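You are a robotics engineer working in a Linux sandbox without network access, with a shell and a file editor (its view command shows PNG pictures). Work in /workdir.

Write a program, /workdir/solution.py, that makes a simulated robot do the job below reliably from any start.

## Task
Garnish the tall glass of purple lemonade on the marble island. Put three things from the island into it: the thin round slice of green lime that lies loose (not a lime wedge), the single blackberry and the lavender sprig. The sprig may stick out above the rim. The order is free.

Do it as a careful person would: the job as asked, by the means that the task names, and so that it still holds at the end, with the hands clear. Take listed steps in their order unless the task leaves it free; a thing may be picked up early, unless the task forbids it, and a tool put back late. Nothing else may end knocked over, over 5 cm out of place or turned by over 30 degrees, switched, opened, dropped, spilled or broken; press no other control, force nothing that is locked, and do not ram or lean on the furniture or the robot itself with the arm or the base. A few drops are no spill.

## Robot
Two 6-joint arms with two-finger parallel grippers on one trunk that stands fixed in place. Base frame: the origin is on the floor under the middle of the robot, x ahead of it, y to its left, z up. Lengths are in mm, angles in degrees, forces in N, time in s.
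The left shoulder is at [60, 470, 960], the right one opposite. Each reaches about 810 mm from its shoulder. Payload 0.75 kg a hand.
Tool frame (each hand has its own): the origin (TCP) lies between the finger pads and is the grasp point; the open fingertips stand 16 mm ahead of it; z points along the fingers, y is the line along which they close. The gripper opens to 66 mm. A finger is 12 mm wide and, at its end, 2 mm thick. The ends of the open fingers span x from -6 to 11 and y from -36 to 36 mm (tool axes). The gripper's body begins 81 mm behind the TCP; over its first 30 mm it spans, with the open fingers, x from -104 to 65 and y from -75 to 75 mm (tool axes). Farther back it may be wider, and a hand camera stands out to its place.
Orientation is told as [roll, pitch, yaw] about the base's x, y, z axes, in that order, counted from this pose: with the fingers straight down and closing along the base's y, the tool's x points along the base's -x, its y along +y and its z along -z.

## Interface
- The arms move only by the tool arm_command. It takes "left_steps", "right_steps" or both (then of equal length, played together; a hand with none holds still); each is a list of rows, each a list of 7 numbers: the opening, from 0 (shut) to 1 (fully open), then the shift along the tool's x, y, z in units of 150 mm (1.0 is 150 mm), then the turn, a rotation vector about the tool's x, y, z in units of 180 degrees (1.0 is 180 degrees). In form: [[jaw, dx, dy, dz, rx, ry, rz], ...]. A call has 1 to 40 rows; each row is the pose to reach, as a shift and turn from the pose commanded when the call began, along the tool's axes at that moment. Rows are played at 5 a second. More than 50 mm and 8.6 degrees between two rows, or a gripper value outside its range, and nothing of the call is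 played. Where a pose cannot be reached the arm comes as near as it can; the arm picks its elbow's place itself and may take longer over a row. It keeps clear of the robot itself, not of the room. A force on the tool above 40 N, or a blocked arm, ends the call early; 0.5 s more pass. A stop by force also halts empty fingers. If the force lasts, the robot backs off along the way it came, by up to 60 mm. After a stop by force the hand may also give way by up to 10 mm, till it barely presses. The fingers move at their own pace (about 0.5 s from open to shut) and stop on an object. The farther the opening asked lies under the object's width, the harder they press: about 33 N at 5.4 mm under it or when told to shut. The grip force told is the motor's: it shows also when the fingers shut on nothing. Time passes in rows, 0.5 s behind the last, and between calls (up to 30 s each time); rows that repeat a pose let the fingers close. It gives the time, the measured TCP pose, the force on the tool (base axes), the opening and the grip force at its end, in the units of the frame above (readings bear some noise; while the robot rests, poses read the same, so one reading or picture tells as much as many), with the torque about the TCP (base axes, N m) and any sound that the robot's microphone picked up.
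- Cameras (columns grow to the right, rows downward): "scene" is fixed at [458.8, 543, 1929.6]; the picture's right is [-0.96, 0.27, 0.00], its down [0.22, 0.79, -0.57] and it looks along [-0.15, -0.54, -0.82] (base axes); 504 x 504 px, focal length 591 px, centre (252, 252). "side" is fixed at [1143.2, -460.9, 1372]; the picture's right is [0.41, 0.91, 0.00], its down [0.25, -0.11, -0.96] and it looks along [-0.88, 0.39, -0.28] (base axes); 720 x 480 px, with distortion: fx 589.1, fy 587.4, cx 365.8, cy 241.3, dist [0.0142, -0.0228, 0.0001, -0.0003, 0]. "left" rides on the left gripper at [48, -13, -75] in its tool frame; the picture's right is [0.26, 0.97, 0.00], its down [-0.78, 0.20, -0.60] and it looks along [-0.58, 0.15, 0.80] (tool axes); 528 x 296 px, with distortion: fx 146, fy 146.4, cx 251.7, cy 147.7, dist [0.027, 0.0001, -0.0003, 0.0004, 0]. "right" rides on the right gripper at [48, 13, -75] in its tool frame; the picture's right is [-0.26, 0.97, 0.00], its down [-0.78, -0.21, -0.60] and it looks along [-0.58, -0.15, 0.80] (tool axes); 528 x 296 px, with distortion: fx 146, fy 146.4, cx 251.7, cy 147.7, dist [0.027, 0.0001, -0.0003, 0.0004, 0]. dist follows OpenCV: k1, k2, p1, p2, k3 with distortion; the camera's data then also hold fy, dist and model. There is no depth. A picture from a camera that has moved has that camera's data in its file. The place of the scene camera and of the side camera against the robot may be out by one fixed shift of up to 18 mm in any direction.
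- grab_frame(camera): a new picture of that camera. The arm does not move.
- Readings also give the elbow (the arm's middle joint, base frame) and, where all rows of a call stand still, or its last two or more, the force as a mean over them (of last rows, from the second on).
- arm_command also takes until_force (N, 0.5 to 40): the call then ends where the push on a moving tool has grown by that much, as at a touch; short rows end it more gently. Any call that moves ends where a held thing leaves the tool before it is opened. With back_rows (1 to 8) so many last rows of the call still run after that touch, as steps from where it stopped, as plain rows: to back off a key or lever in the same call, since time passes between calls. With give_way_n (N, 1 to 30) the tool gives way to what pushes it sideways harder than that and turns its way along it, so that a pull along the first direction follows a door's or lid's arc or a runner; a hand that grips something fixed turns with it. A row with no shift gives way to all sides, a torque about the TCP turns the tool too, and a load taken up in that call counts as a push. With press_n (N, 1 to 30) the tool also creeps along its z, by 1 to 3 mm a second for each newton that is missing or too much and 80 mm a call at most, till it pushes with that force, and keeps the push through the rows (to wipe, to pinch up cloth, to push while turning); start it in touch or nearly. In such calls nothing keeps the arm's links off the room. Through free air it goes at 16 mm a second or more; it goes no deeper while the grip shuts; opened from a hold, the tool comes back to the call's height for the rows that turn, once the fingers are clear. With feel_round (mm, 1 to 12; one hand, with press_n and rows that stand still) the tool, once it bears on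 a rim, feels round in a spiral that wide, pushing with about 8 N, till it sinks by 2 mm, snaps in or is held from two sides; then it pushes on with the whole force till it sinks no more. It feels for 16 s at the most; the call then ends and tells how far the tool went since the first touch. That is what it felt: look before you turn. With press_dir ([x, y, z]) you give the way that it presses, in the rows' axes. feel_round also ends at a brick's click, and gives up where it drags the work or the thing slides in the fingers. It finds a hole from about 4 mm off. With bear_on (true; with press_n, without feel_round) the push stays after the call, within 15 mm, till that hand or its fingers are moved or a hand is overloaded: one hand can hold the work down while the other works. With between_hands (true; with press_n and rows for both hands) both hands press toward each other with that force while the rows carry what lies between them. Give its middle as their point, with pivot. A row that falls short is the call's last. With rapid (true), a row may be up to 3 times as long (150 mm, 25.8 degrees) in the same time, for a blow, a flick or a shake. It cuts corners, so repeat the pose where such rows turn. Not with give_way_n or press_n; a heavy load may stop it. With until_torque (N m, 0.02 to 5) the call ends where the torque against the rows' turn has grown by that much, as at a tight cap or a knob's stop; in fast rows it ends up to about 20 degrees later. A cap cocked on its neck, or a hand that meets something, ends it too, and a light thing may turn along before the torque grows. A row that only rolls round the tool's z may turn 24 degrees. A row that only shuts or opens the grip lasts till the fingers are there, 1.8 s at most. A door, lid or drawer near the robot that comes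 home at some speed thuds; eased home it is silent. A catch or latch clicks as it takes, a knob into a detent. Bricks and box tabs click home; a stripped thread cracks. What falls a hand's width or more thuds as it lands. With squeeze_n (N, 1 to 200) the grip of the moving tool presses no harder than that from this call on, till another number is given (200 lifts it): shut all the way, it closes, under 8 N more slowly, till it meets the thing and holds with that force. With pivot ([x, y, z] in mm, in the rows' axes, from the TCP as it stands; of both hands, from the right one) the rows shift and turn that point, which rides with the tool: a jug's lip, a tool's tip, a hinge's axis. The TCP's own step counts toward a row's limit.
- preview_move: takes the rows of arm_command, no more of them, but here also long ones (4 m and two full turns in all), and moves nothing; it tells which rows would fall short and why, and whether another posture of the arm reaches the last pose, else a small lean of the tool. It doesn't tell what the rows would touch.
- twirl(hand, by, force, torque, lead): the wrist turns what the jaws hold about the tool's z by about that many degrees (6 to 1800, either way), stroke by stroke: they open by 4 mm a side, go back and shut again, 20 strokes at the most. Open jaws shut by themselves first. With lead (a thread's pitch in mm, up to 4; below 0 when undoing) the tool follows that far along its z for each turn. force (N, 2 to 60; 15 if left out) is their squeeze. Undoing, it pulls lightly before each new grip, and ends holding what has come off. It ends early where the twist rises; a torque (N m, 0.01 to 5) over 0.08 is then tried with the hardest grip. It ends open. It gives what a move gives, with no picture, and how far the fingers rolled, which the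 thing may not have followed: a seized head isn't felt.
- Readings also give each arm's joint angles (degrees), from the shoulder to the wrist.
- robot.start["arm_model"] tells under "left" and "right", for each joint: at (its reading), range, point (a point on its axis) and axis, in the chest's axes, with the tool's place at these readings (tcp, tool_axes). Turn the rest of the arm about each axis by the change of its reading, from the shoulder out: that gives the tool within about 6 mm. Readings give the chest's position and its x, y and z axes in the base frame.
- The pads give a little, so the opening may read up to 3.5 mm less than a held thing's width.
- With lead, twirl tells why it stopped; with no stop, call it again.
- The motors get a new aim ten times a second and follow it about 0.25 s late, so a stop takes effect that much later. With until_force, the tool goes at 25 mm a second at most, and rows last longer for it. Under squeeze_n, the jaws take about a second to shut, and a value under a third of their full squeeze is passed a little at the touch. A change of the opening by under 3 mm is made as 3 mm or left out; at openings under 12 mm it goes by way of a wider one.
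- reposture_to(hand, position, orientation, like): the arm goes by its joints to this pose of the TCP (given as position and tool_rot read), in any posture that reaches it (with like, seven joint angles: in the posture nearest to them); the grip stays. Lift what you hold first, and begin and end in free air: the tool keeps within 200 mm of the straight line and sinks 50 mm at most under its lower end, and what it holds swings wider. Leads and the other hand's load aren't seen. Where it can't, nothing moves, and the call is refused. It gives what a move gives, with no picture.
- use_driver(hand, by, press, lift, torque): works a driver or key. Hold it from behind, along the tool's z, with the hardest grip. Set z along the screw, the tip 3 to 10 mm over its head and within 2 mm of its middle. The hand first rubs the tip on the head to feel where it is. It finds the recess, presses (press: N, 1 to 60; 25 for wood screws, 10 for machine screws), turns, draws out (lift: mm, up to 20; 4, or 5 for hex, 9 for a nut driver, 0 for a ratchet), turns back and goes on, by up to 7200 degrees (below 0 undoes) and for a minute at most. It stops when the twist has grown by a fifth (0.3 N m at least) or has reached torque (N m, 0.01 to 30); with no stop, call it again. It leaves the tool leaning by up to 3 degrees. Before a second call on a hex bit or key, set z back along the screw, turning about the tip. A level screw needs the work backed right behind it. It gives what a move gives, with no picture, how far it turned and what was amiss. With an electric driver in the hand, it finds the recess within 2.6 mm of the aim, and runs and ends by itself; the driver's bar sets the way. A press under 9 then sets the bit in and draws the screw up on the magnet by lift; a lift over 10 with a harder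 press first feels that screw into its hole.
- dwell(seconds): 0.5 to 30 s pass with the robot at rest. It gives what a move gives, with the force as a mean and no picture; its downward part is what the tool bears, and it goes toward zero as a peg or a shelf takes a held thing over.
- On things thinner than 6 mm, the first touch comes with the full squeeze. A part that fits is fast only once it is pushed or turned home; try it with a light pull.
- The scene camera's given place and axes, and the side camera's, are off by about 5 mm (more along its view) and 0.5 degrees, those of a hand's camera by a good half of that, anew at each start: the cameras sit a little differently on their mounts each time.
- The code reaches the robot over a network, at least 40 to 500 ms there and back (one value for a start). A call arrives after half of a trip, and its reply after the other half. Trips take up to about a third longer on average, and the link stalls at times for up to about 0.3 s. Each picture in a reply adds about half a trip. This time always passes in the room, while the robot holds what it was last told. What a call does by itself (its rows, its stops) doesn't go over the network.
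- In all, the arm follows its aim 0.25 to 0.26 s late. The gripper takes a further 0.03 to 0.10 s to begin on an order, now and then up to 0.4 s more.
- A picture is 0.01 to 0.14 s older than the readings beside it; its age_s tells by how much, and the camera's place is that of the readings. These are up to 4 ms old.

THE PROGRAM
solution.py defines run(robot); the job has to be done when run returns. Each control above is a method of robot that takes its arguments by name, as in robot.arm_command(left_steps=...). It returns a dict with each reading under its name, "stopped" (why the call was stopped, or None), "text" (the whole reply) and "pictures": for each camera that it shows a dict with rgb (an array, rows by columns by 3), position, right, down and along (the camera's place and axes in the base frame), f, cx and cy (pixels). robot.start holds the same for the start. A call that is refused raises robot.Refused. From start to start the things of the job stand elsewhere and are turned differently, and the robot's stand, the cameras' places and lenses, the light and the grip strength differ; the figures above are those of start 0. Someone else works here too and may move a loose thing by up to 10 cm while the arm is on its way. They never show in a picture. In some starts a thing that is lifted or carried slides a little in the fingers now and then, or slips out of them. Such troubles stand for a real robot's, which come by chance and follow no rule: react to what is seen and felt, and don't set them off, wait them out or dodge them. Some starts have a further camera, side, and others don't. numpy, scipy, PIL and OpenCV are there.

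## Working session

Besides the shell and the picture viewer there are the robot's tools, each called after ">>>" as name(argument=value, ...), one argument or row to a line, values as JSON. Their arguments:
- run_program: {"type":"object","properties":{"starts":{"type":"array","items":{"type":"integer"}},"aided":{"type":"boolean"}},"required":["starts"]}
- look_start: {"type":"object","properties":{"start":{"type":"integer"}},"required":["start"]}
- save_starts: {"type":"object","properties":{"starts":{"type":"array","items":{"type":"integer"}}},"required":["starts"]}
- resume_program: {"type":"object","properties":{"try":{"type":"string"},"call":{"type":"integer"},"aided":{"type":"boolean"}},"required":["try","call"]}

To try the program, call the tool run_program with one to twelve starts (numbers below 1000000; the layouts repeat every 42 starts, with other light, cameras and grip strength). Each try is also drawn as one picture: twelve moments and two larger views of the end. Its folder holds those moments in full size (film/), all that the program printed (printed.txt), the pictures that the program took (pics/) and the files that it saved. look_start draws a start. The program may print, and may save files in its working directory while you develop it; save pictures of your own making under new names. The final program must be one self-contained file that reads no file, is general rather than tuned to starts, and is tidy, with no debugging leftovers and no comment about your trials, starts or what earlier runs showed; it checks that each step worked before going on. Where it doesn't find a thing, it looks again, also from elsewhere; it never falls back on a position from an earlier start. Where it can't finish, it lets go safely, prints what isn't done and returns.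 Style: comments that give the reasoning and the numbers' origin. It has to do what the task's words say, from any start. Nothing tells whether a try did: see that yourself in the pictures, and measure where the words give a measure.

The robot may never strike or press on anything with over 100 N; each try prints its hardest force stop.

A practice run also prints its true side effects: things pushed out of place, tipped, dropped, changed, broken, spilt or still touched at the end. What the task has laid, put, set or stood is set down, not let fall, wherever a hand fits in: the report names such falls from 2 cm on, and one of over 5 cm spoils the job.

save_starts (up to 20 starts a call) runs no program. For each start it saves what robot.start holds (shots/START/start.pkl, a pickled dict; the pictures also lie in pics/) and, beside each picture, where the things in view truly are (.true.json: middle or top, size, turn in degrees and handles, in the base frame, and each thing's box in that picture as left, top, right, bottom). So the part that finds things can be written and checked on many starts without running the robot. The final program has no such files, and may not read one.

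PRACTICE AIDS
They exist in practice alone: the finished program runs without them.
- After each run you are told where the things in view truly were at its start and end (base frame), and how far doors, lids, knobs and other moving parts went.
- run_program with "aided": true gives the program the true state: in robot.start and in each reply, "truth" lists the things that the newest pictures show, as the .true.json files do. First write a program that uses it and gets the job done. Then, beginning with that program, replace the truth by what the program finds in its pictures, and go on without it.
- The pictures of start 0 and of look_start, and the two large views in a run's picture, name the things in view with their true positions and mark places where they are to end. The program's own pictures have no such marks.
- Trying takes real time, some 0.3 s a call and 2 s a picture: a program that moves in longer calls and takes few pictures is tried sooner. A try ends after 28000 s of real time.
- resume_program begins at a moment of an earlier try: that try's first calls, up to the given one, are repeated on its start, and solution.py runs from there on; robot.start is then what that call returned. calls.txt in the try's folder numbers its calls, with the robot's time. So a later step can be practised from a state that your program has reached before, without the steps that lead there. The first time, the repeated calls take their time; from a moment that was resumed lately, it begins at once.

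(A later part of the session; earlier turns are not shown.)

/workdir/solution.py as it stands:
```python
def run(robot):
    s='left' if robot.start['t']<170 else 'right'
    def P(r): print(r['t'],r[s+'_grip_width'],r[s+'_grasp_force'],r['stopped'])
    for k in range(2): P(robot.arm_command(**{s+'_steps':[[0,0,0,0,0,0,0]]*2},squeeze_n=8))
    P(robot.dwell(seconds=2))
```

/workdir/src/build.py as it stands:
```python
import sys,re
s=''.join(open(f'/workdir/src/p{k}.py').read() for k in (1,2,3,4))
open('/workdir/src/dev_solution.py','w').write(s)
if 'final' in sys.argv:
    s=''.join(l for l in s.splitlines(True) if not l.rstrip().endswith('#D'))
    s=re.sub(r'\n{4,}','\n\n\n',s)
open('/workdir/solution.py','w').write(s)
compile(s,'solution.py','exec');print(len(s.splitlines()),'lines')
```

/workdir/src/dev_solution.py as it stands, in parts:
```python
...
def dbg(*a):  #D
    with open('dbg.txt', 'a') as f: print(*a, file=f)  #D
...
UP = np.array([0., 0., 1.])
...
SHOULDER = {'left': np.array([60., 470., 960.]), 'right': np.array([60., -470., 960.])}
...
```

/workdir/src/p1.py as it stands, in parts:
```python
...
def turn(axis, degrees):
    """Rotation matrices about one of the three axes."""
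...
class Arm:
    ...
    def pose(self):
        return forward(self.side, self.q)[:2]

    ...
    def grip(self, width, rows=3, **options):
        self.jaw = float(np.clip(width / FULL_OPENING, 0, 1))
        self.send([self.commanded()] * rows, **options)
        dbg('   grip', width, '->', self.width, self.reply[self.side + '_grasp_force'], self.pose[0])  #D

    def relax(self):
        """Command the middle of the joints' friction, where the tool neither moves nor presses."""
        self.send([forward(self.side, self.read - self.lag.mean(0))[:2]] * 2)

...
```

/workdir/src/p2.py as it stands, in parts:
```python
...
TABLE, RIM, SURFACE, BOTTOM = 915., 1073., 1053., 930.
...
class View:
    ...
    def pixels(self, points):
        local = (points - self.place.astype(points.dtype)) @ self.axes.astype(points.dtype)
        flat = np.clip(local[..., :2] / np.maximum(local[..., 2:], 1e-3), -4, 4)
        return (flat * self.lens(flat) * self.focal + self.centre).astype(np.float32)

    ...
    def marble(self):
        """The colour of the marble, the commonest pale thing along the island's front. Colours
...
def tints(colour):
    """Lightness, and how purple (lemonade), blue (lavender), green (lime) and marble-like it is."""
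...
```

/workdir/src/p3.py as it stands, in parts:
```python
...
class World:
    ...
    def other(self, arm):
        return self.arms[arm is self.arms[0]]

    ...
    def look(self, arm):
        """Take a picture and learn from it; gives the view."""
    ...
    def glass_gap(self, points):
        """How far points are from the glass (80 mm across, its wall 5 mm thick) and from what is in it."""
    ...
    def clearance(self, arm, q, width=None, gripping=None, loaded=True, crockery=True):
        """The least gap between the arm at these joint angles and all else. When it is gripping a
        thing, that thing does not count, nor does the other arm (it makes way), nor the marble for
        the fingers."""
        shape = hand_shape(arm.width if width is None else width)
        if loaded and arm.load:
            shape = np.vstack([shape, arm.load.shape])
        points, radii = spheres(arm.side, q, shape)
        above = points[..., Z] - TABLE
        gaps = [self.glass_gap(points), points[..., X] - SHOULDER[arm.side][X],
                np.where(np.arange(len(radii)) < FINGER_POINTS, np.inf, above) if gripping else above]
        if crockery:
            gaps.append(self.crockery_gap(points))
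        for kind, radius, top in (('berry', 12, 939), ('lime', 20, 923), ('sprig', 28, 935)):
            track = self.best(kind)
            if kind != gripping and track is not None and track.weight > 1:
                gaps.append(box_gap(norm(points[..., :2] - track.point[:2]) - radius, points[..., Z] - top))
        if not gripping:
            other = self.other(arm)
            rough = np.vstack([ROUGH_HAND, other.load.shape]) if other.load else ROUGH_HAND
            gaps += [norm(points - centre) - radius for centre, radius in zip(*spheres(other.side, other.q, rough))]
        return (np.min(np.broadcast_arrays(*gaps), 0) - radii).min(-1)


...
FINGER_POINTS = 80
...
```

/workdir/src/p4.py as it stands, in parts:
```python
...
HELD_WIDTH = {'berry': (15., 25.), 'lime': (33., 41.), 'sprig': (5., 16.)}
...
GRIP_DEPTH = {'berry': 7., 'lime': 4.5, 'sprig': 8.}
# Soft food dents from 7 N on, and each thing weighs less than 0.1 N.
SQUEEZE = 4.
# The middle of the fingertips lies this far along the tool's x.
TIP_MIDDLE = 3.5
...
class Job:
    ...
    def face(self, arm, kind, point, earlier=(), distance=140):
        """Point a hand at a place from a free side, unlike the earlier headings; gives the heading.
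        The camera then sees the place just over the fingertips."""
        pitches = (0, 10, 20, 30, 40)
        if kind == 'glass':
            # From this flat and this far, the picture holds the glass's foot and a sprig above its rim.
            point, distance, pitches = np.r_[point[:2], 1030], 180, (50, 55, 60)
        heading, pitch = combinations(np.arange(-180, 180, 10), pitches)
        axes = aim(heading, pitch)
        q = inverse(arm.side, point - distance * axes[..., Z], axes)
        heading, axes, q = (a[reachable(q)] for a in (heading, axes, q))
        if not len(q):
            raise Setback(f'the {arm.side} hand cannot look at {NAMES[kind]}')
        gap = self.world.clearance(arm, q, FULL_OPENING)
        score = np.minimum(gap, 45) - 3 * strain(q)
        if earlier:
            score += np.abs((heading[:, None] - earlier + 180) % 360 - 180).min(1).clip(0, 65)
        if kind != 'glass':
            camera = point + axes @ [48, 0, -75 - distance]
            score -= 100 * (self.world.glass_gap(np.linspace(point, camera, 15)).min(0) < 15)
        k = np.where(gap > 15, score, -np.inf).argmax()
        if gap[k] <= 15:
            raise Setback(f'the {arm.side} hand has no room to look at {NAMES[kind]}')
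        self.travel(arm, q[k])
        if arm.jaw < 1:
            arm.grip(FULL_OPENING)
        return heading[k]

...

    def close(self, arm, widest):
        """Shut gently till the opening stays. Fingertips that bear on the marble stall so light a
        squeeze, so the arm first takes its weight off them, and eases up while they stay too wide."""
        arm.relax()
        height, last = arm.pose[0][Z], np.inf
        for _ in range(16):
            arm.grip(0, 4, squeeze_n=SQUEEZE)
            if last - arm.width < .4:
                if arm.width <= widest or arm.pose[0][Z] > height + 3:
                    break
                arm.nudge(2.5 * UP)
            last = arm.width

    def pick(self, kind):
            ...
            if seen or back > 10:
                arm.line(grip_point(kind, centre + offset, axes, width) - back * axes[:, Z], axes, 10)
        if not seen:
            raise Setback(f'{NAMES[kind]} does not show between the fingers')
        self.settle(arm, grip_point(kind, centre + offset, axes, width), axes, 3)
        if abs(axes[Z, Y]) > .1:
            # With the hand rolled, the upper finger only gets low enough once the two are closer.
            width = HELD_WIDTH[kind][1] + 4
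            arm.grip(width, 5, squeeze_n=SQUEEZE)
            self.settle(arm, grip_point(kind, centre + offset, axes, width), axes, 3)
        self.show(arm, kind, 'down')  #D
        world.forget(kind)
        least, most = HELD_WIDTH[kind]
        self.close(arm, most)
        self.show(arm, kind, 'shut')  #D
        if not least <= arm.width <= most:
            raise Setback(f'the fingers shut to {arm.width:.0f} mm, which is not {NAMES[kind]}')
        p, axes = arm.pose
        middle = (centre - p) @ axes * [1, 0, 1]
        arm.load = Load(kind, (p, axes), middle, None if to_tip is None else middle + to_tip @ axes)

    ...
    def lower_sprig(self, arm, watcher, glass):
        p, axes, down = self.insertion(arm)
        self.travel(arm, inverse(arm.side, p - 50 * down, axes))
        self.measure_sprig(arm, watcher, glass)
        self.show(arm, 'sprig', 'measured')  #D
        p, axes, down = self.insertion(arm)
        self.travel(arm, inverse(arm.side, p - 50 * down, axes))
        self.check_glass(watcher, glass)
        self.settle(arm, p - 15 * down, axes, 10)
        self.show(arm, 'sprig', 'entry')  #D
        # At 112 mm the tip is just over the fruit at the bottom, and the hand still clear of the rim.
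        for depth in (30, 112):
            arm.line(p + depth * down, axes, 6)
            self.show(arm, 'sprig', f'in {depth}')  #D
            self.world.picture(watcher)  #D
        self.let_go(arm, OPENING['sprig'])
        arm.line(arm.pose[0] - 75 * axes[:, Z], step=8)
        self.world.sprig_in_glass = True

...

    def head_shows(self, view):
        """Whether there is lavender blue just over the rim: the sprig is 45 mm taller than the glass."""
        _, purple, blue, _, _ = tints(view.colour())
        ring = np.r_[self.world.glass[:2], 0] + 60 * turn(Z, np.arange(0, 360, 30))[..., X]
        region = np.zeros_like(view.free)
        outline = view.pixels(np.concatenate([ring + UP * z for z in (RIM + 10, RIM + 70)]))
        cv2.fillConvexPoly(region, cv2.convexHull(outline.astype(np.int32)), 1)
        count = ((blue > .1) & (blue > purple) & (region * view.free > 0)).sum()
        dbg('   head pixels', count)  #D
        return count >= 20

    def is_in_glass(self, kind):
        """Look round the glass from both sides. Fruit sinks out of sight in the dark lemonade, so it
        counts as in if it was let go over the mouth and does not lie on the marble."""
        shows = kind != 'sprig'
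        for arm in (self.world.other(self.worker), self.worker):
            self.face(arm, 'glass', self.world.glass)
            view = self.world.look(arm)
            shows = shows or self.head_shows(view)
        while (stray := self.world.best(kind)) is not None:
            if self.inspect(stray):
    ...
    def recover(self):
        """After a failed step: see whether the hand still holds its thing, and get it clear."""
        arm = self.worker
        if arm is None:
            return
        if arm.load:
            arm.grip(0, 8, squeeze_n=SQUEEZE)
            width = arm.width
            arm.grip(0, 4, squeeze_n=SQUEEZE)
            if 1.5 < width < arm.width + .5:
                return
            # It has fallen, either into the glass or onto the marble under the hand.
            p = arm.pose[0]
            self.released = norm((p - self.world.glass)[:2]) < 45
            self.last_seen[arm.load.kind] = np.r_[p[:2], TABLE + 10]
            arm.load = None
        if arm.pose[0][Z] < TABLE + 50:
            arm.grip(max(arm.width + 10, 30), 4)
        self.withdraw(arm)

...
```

View /workdir/m1.png

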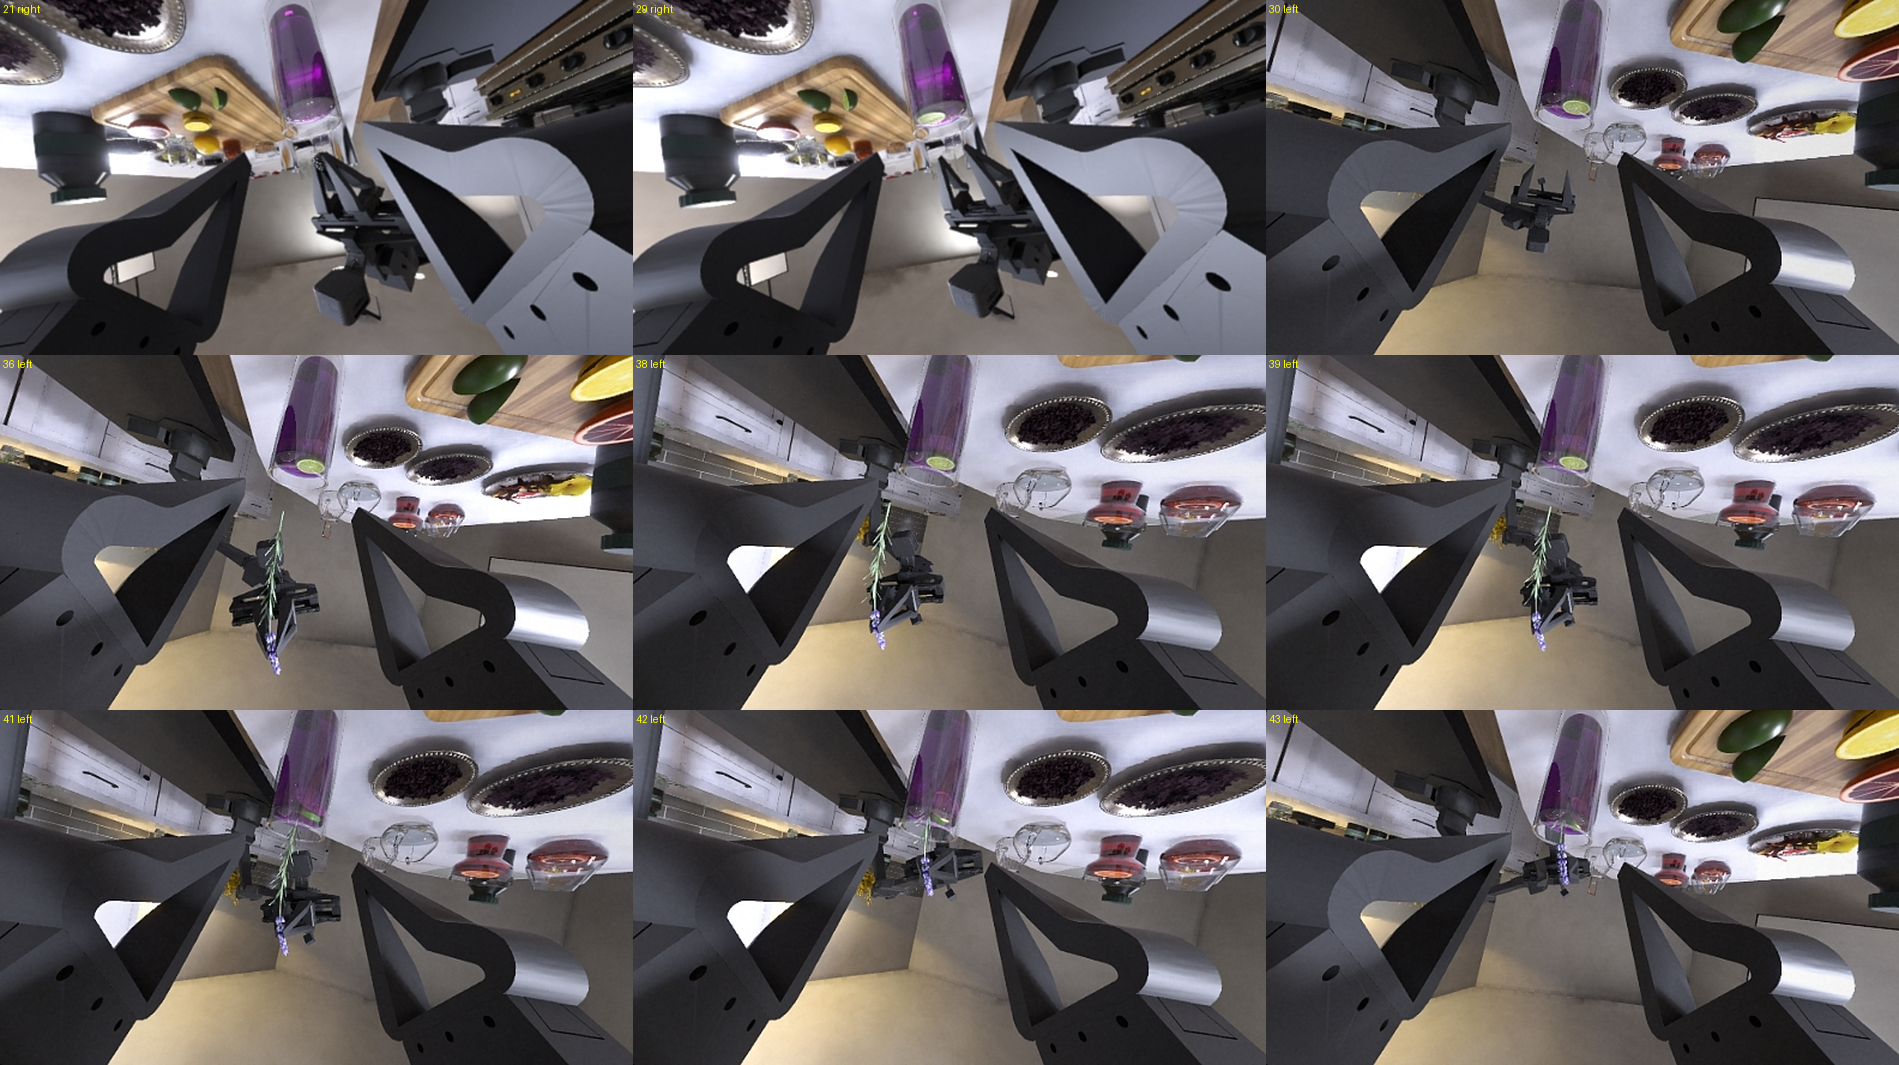

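```bash
cd /workdir/src && cat > ed.py <<'EOF'
def rep(f,a,b):
    p='/workdir/src/'+f;s=open(p).read()
    assert s.count(a)==1,(s.count(a),a)
    open(p,'w').write(s.replace(a,b))
EOF
python3 - <<'EOF'
from ed import rep
rep('p3.py','''        above = points[..., Z] - TABLE
        gaps = [self.glass_gap(points), points[..., X] - SHOULDER[arm.side][X],
                np.where(np.arange(len(radii)) < FINGER_POINTS, np.inf, above) if gripping else above]
''','''        # The hand stays ahead of the shoulders, where the robot's own mast is not in its way.
        above, ahead = points[..., Z] - TABLE, points[..., X] - SHOULDER[arm.side][X]
        ahead[..., len(shape):] = np.inf
        if gripping:
            above[..., :FINGER_POINTS] = np.inf
        gaps = [self.glass_gap(points), above, ahead]
''')
rep('p2.py','''    _, purple, blue, _, _ = tints(view.colour())
    rays = view.rays()
    usable = (view.free > 0) & (rays[..., Z] < -.1)
''','''    _, purple, blue, green, _ = tints(view.colour())
    rays = view.rays()
    # What the floating slice covers tells nothing about the outline.
    covered = cv2.dilate((green > .05).astype(np.uint8), np.ones((5, 5), np.uint8))
    usable = (view.free > covered) & (rays[..., Z] < -.1)
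''')
rep('p4.py','''np.r_[point[:2], 1030], 180, (50, 55, 60)''','''np.r_[point[:2], 1015], 195, (45, 50, 55)''')
rep('p4.py','''# Soft food dents from 7 N on, and each thing weighs less than 0.1 N.
SQUEEZE = 4.
''','''# Soft food dents from 7 N on and a ripe berry bursts sooner; the squeeze is passed a little at the
# touch. Each thing weighs about 0.1 N or less.
SQUEEZE = {'berry': 2., 'lime': 4., 'sprig': 4.}
''')
rep('p4.py','''    def close(self, arm, widest):
        """Shut gently till the opening stays. Fingertips that bear on the marble stall so light a
        squeeze, so the arm first takes its weight off them, and eases up while they stay too wide."""
        arm.relax()
        height, last = arm.pose[0][Z], np.inf
        for _ in range(16):
            arm.grip(0, 4, squeeze_n=SQUEEZE)
            if last - arm.width < .4:
                if arm.width <= widest or arm.pose[0][Z] > height + 3:
''','''    def close(self, arm, kind):
        """Shut gently till the opening stays. Fingertips that bear on the marble stall so light a
        squeeze, so the arm first takes its weight off them, and eases up while they stay too wide."""
        arm.relax()
        if kind == 'berry':
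            # Fingers that are sent to just under its 21 mm slow down before they touch it.
            arm.grip(19, 5, squeeze_n=SQUEEZE[kind])
        height, last = arm.pose[0][Z], np.inf
        for _ in range(16):
            arm.grip(0, 4, squeeze_n=SQUEEZE[kind])
            if last - arm.width < .4:
                if arm.width <= HELD_WIDTH[kind][1] or arm.pose[0][Z] > height + 3:
''')
rep('p4.py','arm.grip(width, 5, squeeze_n=SQUEEZE)','arm.grip(width, 5, squeeze_n=SQUEEZE[kind])')
rep('p4.py','self.close(arm, most)','self.close(arm, kind)')
rep('p4.py','''            arm.grip(0, 8, squeeze_n=SQUEEZE)
            width = arm.width
            arm.grip(0, 4, squeeze_n=SQUEEZE)
''','''            arm.grip(0, 8)
            width = arm.width
            arm.grip(0, 4)
''')
rep('p4.py','75 * axes[:, Z], step=8','90 * axes[:, Z], step=10')
rep('p4.py','''    def head_shows(self, view):
        """Whether there is lavender blue just over the rim: the sprig is 45 mm taller than the glass."""
        _, purple, blue, _, _ = tints(view.colour())
        ring = np.r_[self.world.glass[:2], 0] + 60 * turn(Z, np.arange(0, 360, 30))[..., X]
        region = np.zeros_like(view.free)
        outline = view.pixels(np.concatenate([ring + UP * z for z in (RIM + 10, RIM + 70)]))
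        cv2.fillConvexPoly(region, cv2.convexHull(outline.astype(np.int32)), 1)
        count = ((blue > .1) & (blue > purple) & (region * view.free > 0)).sum()
        dbg('   head pixels', count)  #D
        return count >= 20

    def is_in_glass(self, kind):
        """Look round the glass from both sides. Fruit sinks out of sight in the dark lemonade, so it
        counts as in if it was let go over the mouth and does not lie on the marble."""
        shows = kind != 'sprig'
        for arm in (self.world.other(self.worker), self.worker):
            self.face(arm, 'glass', self.world.glass)
            view = self.world.look(arm)
            shows = shows or self.head_shows(view)
''','''    def shows_in_glass(self, view, kind):
        """Whether the slice floats on the lemonade, or the flower head stands over the rim (the sprig
        is 55 mm longer than the glass is deep). Either covers over 100 pixels when in full view."""
        _, purple, blue, green, _ = tints(view.colour())
        if kind == 'lime':
            colour, radius, heights = green > .1, 30, (SURFACE - 15, SURFACE + 5)
        else:
            colour, radius, heights = (blue > .1) & (blue > purple), 60, (RIM + 15, RIM + 70)
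        ring = np.r_[self.world.glass[:2], 0] + radius * turn(Z, np.arange(0, 360, 30))[..., X]
        region = np.zeros_like(view.free)
        outline = view.pixels(np.concatenate([ring + z * UP for z in heights]))
        cv2.fillConvexPoly(region, cv2.convexHull(outline.astype(np.int32)), 1)
        dbg('   shows', kind, (colour & (region * view.free > 0)).sum())  #D
        return (colour & (region * view.free > 0)).sum() >= 20

    def is_in_glass(self, kind):
        """Look at the glass and round it from both sides. The berry sinks out of sight in the dark
        lemonade, so it counts as in if it was let go over the mouth and does not lie on the marble."""
        shows = kind == 'berry'
        for arm in (self.world.other(self.worker), self.worker):
            self.face(arm, 'glass', self.world.glass)
            shows |= self.shows_in_glass(self.world.look(arm), kind)
''')
EOF
python3 build.py
```

```text
1279 lines
```

>>> run_program(
  starts=[0,3,5,7,22,31],
  aided=true,
)

```text
start 0: the program ran to its end; ended at 1022 s after 462 calls; force stops 0; side effects: blackberry broken; picture: runs/016_start0/film.png
truly, at the start (base frame, mm): lime slice middle [439.0, 64.0, 919.0], turned 21.0 degrees; tall cocktail glass middle [446.0, -22.0, 994.0], turned 90.0 degrees; blackberry middle [472.0, 249.0, 927.0], turned -45.0 degrees; lavender sprig middle [354.0, -389.0, 898.0], turned -113.0 degrees; large shaker tin middle [365.0, 438.0, 1003.0], turned 90.0 degrees; small glass jug middle [438.0, 554.0, 948.0], turned 90.0 degrees; small shaker tin middle [596.0, 513.0, 977.0], turned 90.0 degrees; copper teapot handle middle [643.0, -498.0, 1091.0], turned to -0.0 degrees (shut -124.0, open 124.0); small glass lid middle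 [643.0, -498.0, 1046.0], turned 90.0 degrees; ribbed glass teapot middle [633.0, -482.0, 975.0], turned 123.0 degrees; black napkin middle [578.0, 626.0, 917.0], its own corners [[671.0, 560.0, 916.0], [672.0, 566.0, 917.0], [664.0, 564.0, 918.0], [664.0, 566.0, 919.0]], 26% lying open; sugar syrup cup middle [641.0, 356.0, 965.0], turned 90.0 degrees; wide glass lid middle [609.0, 616.0, 935.0], turned 90.0 degrees; long bar spoon middle [607.0, 673.0, 921.0], turned -175.0 degrees; vodka bottle middle [480.0, 843.0, 1067.0], turned 82.0 degrees; round glass teapot middle [682.0, -345.0, 961.0], turned 118.0 degrees
truly, at the end (base frame, mm): lime slice middle [618.0, 298.0, 957.0], turned 72.0 degrees; tall cocktail glass middle [446.0, -22.0, 994.0], turned 90.0 degrees; blackberry middle [449.0, -7.0, 935.0], turned -108.0 degrees; lavender sprig middle [438.0, -26.0, 1034.0], turned -138.0 degrees; large shaker tin middle [365.0, 438.0, 1003.0], turned 90.0 degrees; small glass jug middle [438.0, 554.0, 948.0], turned 90.0 degrees; copper teapot handle middle [643.0, -498.0, 1091.0], turned to -0.0 degrees (shut -124.0, open 124.0); small glass lid middle [643.0, -498.0, 1046.0], turned 90.0 degrees; black napkin middle [578.0, 626.0, 917.0], its own corners [[671.0, 560.0, 916.0], [672.0, 566.0, 917.0], [664.0, 564.0, 918.0], [664.0, 566.0, 919.0]], 26% lying open; ribbed glass teapot middle [633.0, -482.0, 975.0], turned 123.0 degrees
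truly, parts that move: copper teapot handle turns from -124 (shut) to 124 (open) degrees: -0 at the start, -0 to -0 on the way, -0 at the end; island linen drawer slides from 0 (shut) to 400 (open) mm: 0 at the start, 0 to 0 on the way, 0 at the end
Trying again: the left arm stopped (stopped in row 5 (left hand): the held thing left the tool; the commanded pose is now the measured one).
Trying again: the fingers shut to 15 mm, which is not the blackberry.
Trying again: the left arm stopped (stopped in row 28 (left hand): the held thing left the tool; the commanded pose is now the measured one).
Trying again: the lime slice is not in the glass.
Trying again: the lime slice is not to be seen.
Trying again: the lime slice is not to be seen.
Trying again: the lime slice is not to be seen.
Trying again: the lime slice is not to be seen.
Trying again: the lime slice is not to be seen.
Trying again: the lime slice is not to be seen.
Trying again: the lavender sprig does not show between the fingers.
Trying again: the lavender sprig does not show between the fingers.
Trying again: the lavender sprig does not show between the fingers.
Not in the glass: the lime slice.

start 3: the program ran to its end; ended at 319 s after 143 calls; force stops 0; side effects: none; picture: runs/016_start3/film.png
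truly, at the start (base frame, mm): lime slice middle [411.0, 124.0, 919.0], turned 35.0 degrees; tall cocktail glass middle [496.0, 78.0, 994.0], turned 90.0 degrees; blackberry middle [431.0, 210.0, 927.0], turned -163.0 degrees; lavender sprig middle [452.0, -332.0, 927.0], turned -67.0 degrees; large shaker tin middle [415.0, 538.0, 1003.0], turned 90.0 degrees; copper teapot handle middle [693.0, -398.0, 1091.0], turned to -0.0 degrees (shut -124.0, open 124.0); small glass lid middle [693.0, -398.0, 1046.0], turned 90.0 degrees; small shaker tin middle [646.0, 613.0, 977.0], turned 90.0 degrees; ice cube middle [477.0, 88.0, 1041.0], turned -120.0 degrees; sugar syrup cup middle [691.0, 456.0, 965.0], turned 90.0 degrees; ribbed glass teapot middle [683.0, -382.0, 975.0], turned 123.0 degrees
truly, at the end (base frame, mm): lime slice middle [490.0, 67.0, 1038.0], turned 15.0 degrees; tall cocktail glass middle [496.0, 78.0, 994.0], turned 90.0 degrees; blackberry middle [507.0, 92.0, 939.0], turned 71.0 degrees; lavender sprig middle [493.0, 61.0, 1033.0], turned 127.0 degrees; large shaker tin middle [415.0, 538.0, 1003.0], turned 90.0 degrees; copper teapot handle middle [693.0, -398.0, 1091.0], turned to -0.0 degrees (shut -124.0, open 124.0)
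truly, parts that move: copper teapot handle turns from -124 (shut) to 124 (open) degrees: -0 at the start, -0 to -0 on the way, -0 at the end; island linen drawer slides from 0 (shut) to 400 (open) mm: 0 at the start, 0 to 0 on the way, 0 at the end
All three things are in the glass.

start 5: the program ran to its end; ended at 323 s after 145 calls; force stops 0; side effects: none; picture: runs/016_start5/film.png
truly, at the start (base frame, mm): lime slice middle [318.0, 149.0, 919.0], turned 2.0 degrees; tall cocktail glass middle [396.0, 28.0, 994.0], turned 90.0 degrees; blackberry middle [403.0, 333.0, 927.0], turned 122.0 degrees; lavender sprig middle [302.0, -294.0, 927.0], turned -89.0 degrees; large shaker tin middle [403.0, 507.0, 954.0], turned 127.0 degrees; small glass jug middle [388.0, 606.0, 948.0], turned 90.0 degrees; copper teapot handle middle [593.0, -448.0, 1091.0], turned to -0.0 degrees (shut -124.0, open 124.0); small glass lid middle [593.0, -448.0, 1046.0], turned 90.0 degrees; small shaker tin middle [546.0, 563.0, 977.0], turned 90.0 degrees; ribbed glass teapot middle [583.0, -432.0, 975.0], turned 123.0 degrees; sugar syrup cup middle [591.0, 406.0, 965.0], turned 90.0 degrees; black napkin middle [528.0, 676.0, 917.0], its own corners [[621.0, 610.0, 916.0], [622.0, 616.0, 917.0], [614.0, 614.0, 918.0], [614.0, 616.0, 919.0]], 26% lying open; wide glass lid middle [559.0, 666.0, 935.0], turned 90.0 degrees; long bar spoon middle [557.0, 723.0, 921.0], turned -175.0 degrees; round glass teapot middle [632.0, -295.0, 961.0], turned 118.0 degrees; amber glass middle [678.0, 334.0, 965.0], turned 90.0 degrees
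truly, at the end (base frame, mm): lime slice middle [398.0, 15.0, 1049.0], turned -39.0 degrees; tall cocktail glass middle [396.0, 28.0, 994.0], turned 90.0 degrees; blackberry middle [384.0, 17.0, 939.0], turned -180.0 degrees; lavender sprig middle [399.0, 18.0, 1033.0], turned 127.0 degrees; large shaker tin middle [403.0, 507.0, 954.0], turned 127.0 degrees; small glass jug middle [388.0, 606.0, 948.0], turned 90.0 degrees; copper teapot handle middle [593.0, -448.0, 1091.0], turned to -0.0 degrees (shut -124.0, open 124.0); small glass lid middle [593.0, -448.0, 1046.0], turned 90.0 degrees; small shaker tin middle [546.0, 563.0, 977.0], turned 90.0 degrees; ribbed glass teapot middle [583.0, -432.0, 975.0], turned 123.0 degrees; sugar syrup cup middle [591.0, 406.0, 965.0], turned 90.0 degrees; black napkin middle [528.0, 676.0, 917.0], its own corners [[621.0, 610.0, 916.0], [622.0, 616.0, 917.0], [614.0, 614.0, 918.0], [614.0, 616.0, 919.0]], 26% lying open; wide glass lid middle [559.0, 666.0, 935.0], turned 90.0 degrees
truly, parts that move: copper teapot handle turns from -124 (shut) to 124 (open) degrees: -0 at the start, -0 to -0 on the way, -0 at the end; island linen drawer slides from 0 (shut) to 400 (open) mm: 0 at the start, 0 to 0 on the way, 0 at the end
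All three things are in the glass.

start 7: the program ran to its end; ended at 276 s after 142 calls; force stops 0; side effects: none; picture: runs/016_start7/film.png
truly, at the start (base frame, mm): lime slice middle [365.0, 109.0, 919.0], turned 41.0 degrees; tall cocktail glass middle [446.0, 28.0, 994.0], turned 90.0 degrees; blackberry middle [430.0, 340.0, 927.0], turned -13.0 degrees; lavender sprig middle [398.0, -288.0, 917.0], turned -19.0 degrees; large shaker tin middle [365.0, 488.0, 1003.0], turned 90.0 degrees; small glass jug middle [438.0, 604.0, 948.0], turned 90.0 degrees; copper teapot handle middle [643.0, -448.0, 1091.0], turned to -0.0 degrees (shut -124.0, open 124.0); small shaker tin middle [596.0, 563.0, 977.0], turned 90.0 degrees; small glass lid middle [643.0, -448.0, 1046.0], turned 90.0 degrees; ribbed glass teapot middle [633.0, -432.0, 975.0], turned 123.0 degrees; sugar syrup cup middle [641.0, 406.0, 965.0], turned 90.0 degrees; black napkin middle [578.0, 676.0, 917.0], its own corners [[671.0, 610.0, 916.0], [672.0, 616.0, 917.0], [664.0, 614.0, 918.0], [664.0, 616.0, 919.0]], 26% lying open; wide glass lid middle [609.0, 666.0, 935.0], turned 90.0 degrees; long bar spoon middle [607.0, 723.0, 921.0], turned -175.0 degrees
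truly, at the end (base frame, mm): lime slice middle [444.0, 16.0, 1045.0], turned -24.0 degrees; tall cocktail glass middle [446.0, 28.0, 994.0], turned 90.0 degrees; blackberry middle [461.0, 25.0, 941.0], turned -38.0 degrees; lavender sprig middle [457.0, 31.0, 1032.0], turned 89.0 degrees; large shaker tin middle [365.0, 488.0, 1003.0], turned 90.0 degrees; small glass jug middle [438.0, 604.0, 948.0], turned 90.0 degrees; copper teapot handle middle [643.0, -448.0, 1091.0], turned to -0.0 degrees (shut -124.0, open 124.0); small glass lid middle [643.0, -448.0, 1046.0], turned 90.0 degrees; ribbed glass teapot middle [633.0, -432.0, 975.0], turned 123.0 degrees
truly, parts that move: copper teapot handle turns from -124 (shut) to 124 (open) degrees: -0 at the start, -0 to -0 on the way, -0 at the end; island linen drawer slides from 0 (shut) to 400 (open) mm: 0 at the start, 0 to 0 on the way, 0 at the end
All three things are in the glass.

start 22: the program ran to its end; ended at 481 s after 231 calls; force stops 0; side effects: none; picture: runs/016_start22/film.png
truly, at the start (base frame, mm): lime slice middle [411.0, 31.0, 919.0], turned -168.0 degrees; tall cocktail glass middle [496.0, -22.0, 994.0], turned 90.0 degrees; blackberry middle [461.0, 50.0, 927.0], turned -5.0 degrees; lavender sprig middle [523.0, -200.0, 927.0], turned 65.0 degrees; large shaker tin middle [415.0, 438.0, 1003.0], turned 90.0 degrees; small glass jug middle [488.0, 554.0, 948.0], turned 90.0 degrees; small shaker tin middle [646.0, 513.0, 977.0], turned 90.0 degrees; copper teapot handle middle [693.0, -498.0, 1091.0], turned to -0.0 degrees (shut -124.0, open 124.0); small glass lid middle [693.0, -498.0, 1046.0], turned 90.0 degrees; ribbed glass teapot middle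 [683.0, -482.0, 975.0], turned 123.0 degrees; black napkin middle [628.0, 626.0, 917.0], its own corners [[721.0, 560.0, 916.0], [722.0, 566.0, 917.0], [714.0, 564.0, 918.0], [714.0, 566.0, 919.0]], 26% lying open; long bar spoon middle [657.0, 673.0, 921.0], turned -175.0 degrees
truly, at the end (base frame, mm): lime slice middle [501.0, -34.0, 1048.0], turned 177.0 degrees; tall cocktail glass middle [496.0, -22.0, 994.0], turned 90.0 degrees; blackberry middle [461.0, 50.0, 927.0], turned 1.0 degrees; lavender sprig middle [517.0, -191.0, 927.0], turned 59.0 degrees; large shaker tin middle [415.0, 438.0, 1003.0], turned 90.0 degrees; small glass jug middle [488.0, 554.0, 948.0], turned 90.0 degrees; small shaker tin middle [646.0, 513.0, 977.0], turned 90.0 degrees; copper teapot handle middle [693.0, -498.0, 1091.0], turned to -0.0 degrees (shut -124.0, open 124.0)
truly, parts that move: copper teapot handle turns from -124 (shut) to 124 (open) degrees: -0 at the start, -0 to -0 on the way, -0 at the end; island linen drawer slides from 0 (shut) to 400 (open) mm: 0 at the start, 0 to 0 on the way, 0 at the end
Trying again: the fingers have no room in the glass.
Trying again: the fingers have no room in the glass.
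Trying again: the fingers have no room in the glass.
Trying again: the fingers have no room in the glass.
Trying again: the fingers have no room in the glass.
Trying again: the fingers have no room in the glass.
Trying again: the fingers have no room in the glass.
Trying again: the fingers have no room in the glass.
Trying again: the lavender sprig does not show between the fingers.
Trying again: the lavender sprig does not show between the fingers.
Trying again: the stem does not show from both sides.
Trying again: the stem does not show from both sides.
Trying again: the stem does not show from both sides.
Trying again: the stem does not show from both sides.
Trying again: the stem does not show from both sides.
Trying again: the stem does not show from both sides.
Not in the glass: the blackberry, the lavender sprig.

start 31: the program ran to its end; ended at 318 s after 156 calls; force stops 0; side effects: none; picture: runs/016_start31/film.png
truly, at the start (base frame, mm): lime slice middle [452.0, 270.0, 919.0], turned -124.0 degrees; tall cocktail glass middle [446.0, 78.0, 994.0], turned 90.0 degrees; blackberry middle [477.0, 381.0, 927.0], turned 147.0 degrees; lavender sprig middle [445.0, -20.0, 927.0], turned 145.0 degrees; large shaker tin middle [365.0, 538.0, 1003.0], turned 90.0 degrees; small glass jug middle [438.0, 654.0, 948.0], turned 90.0 degrees; copper teapot handle middle [643.0, -398.0, 1091.0], turned to -0.0 degrees (shut -124.0, open 124.0); small glass lid middle [643.0, -398.0, 1046.0], turned 90.0 degrees; small shaker tin middle [596.0, 613.0, 977.0], turned 90.0 degrees; sugar syrup cup middle [641.0, 456.0, 965.0], turned 90.0 degrees; ribbed glass teapot middle [633.0, -382.0, 975.0], turned 123.0 degrees; ice cube middle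 [427.0, 88.0, 1041.0], turned -120.0 degrees; ice cube middle [458.0, 84.0, 1038.0], turned 27.0 degrees; black napkin middle [578.0, 726.0, 917.0], its own corners [[671.0, 660.0, 916.0], [672.0, 666.0, 917.0], [664.0, 664.0, 918.0], [664.0, 666.0, 919.0]], 26% lying open
truly, at the end (base frame, mm): lime slice middle [435.0, 72.0, 1038.0], turned -127.0 degrees; tall cocktail glass middle [446.0, 78.0, 994.0], turned 90.0 degrees; blackberry middle [445.0, 78.0, 938.0], turned -6.0 degrees; lavender sprig middle [451.0, 63.0, 1033.0], turned -157.0 degrees; large shaker tin middle [365.0, 538.0, 1003.0], turned 90.0 degrees; small glass jug middle [438.0, 654.0, 948.0], turned 90.0 degrees; copper teapot handle middle [643.0, -398.0, 1091.0], turned to -0.0 degrees (shut -124.0, open 124.0); small glass lid middle [643.0, -398.0, 1046.0], turned 90.0 degrees; small shaker tin middle [596.0, 613.0, 977.0], turned 90.0 degrees; sugar syrup cup middle [641.0, 456.0, 965.0], turned 90.0 degrees; ice cube middle [428.0, 88.0, 1043.0], turned -120.0 degrees; ribbed glass teapot middle [633.0, -382.0, 975.0], turned 123.0 degrees; ice cube middle [456.0, 95.0, 1038.0], turned -27.0 degrees
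truly, parts that move: copper teapot handle turns from -124 (shut) to 124 (open) degrees: -0 at the start, -0 to -0 on the way, -0 at the end; island linen drawer slides from 0 (shut) to 400 (open) mm: 0 at the start, 0 to 0 on the way, 0 at the end
Trying again: the lime slice does not show between the fingers.
All three things are in the glass.
```

```bash
cd /workdir; ls; ls runs | tail -20; wc -l src/*.py; cat build.py; cat ed.py; ls dev
```

```text
dev
m1.png
m2.png
mont.py
pics
runs
shots
solution.py
src
start0
summ.py
009_start18
009_start22
009_start3
009_start31
009_start34
009_start38
009_start5
009_start7
010_start23
011_start23
012_start23
013_start23
014_start23
015_start23
016_start0
016_start22
016_start3
016_start31
016_start5
016_start7
     8 src/build.py
  1279 src/dev_solution.py
     4 src/ed.py
   236 src/p1.py
   241 src/p2.py
   219 src/p3.py
   583 src/p4.py
  2570 total
a1.py
a2.py
cal.pkl
cal9.pkl
calib1.py
calib2.py
col.py
des.py
des2.py
e1.py
e2.py
e3.py
e4.py
e5.py
e6.py
e7.py
geo.py
gl1.py
k.py
kin0.py
lag1.py
lay.py
lib0.py
lib1.py
show.py
t1.py
t2.py
t3.py
t4.py
u1.py
v1.py
v2.pycat: build.py: No such file or directory
cat: ed.py: No such file or directory
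```

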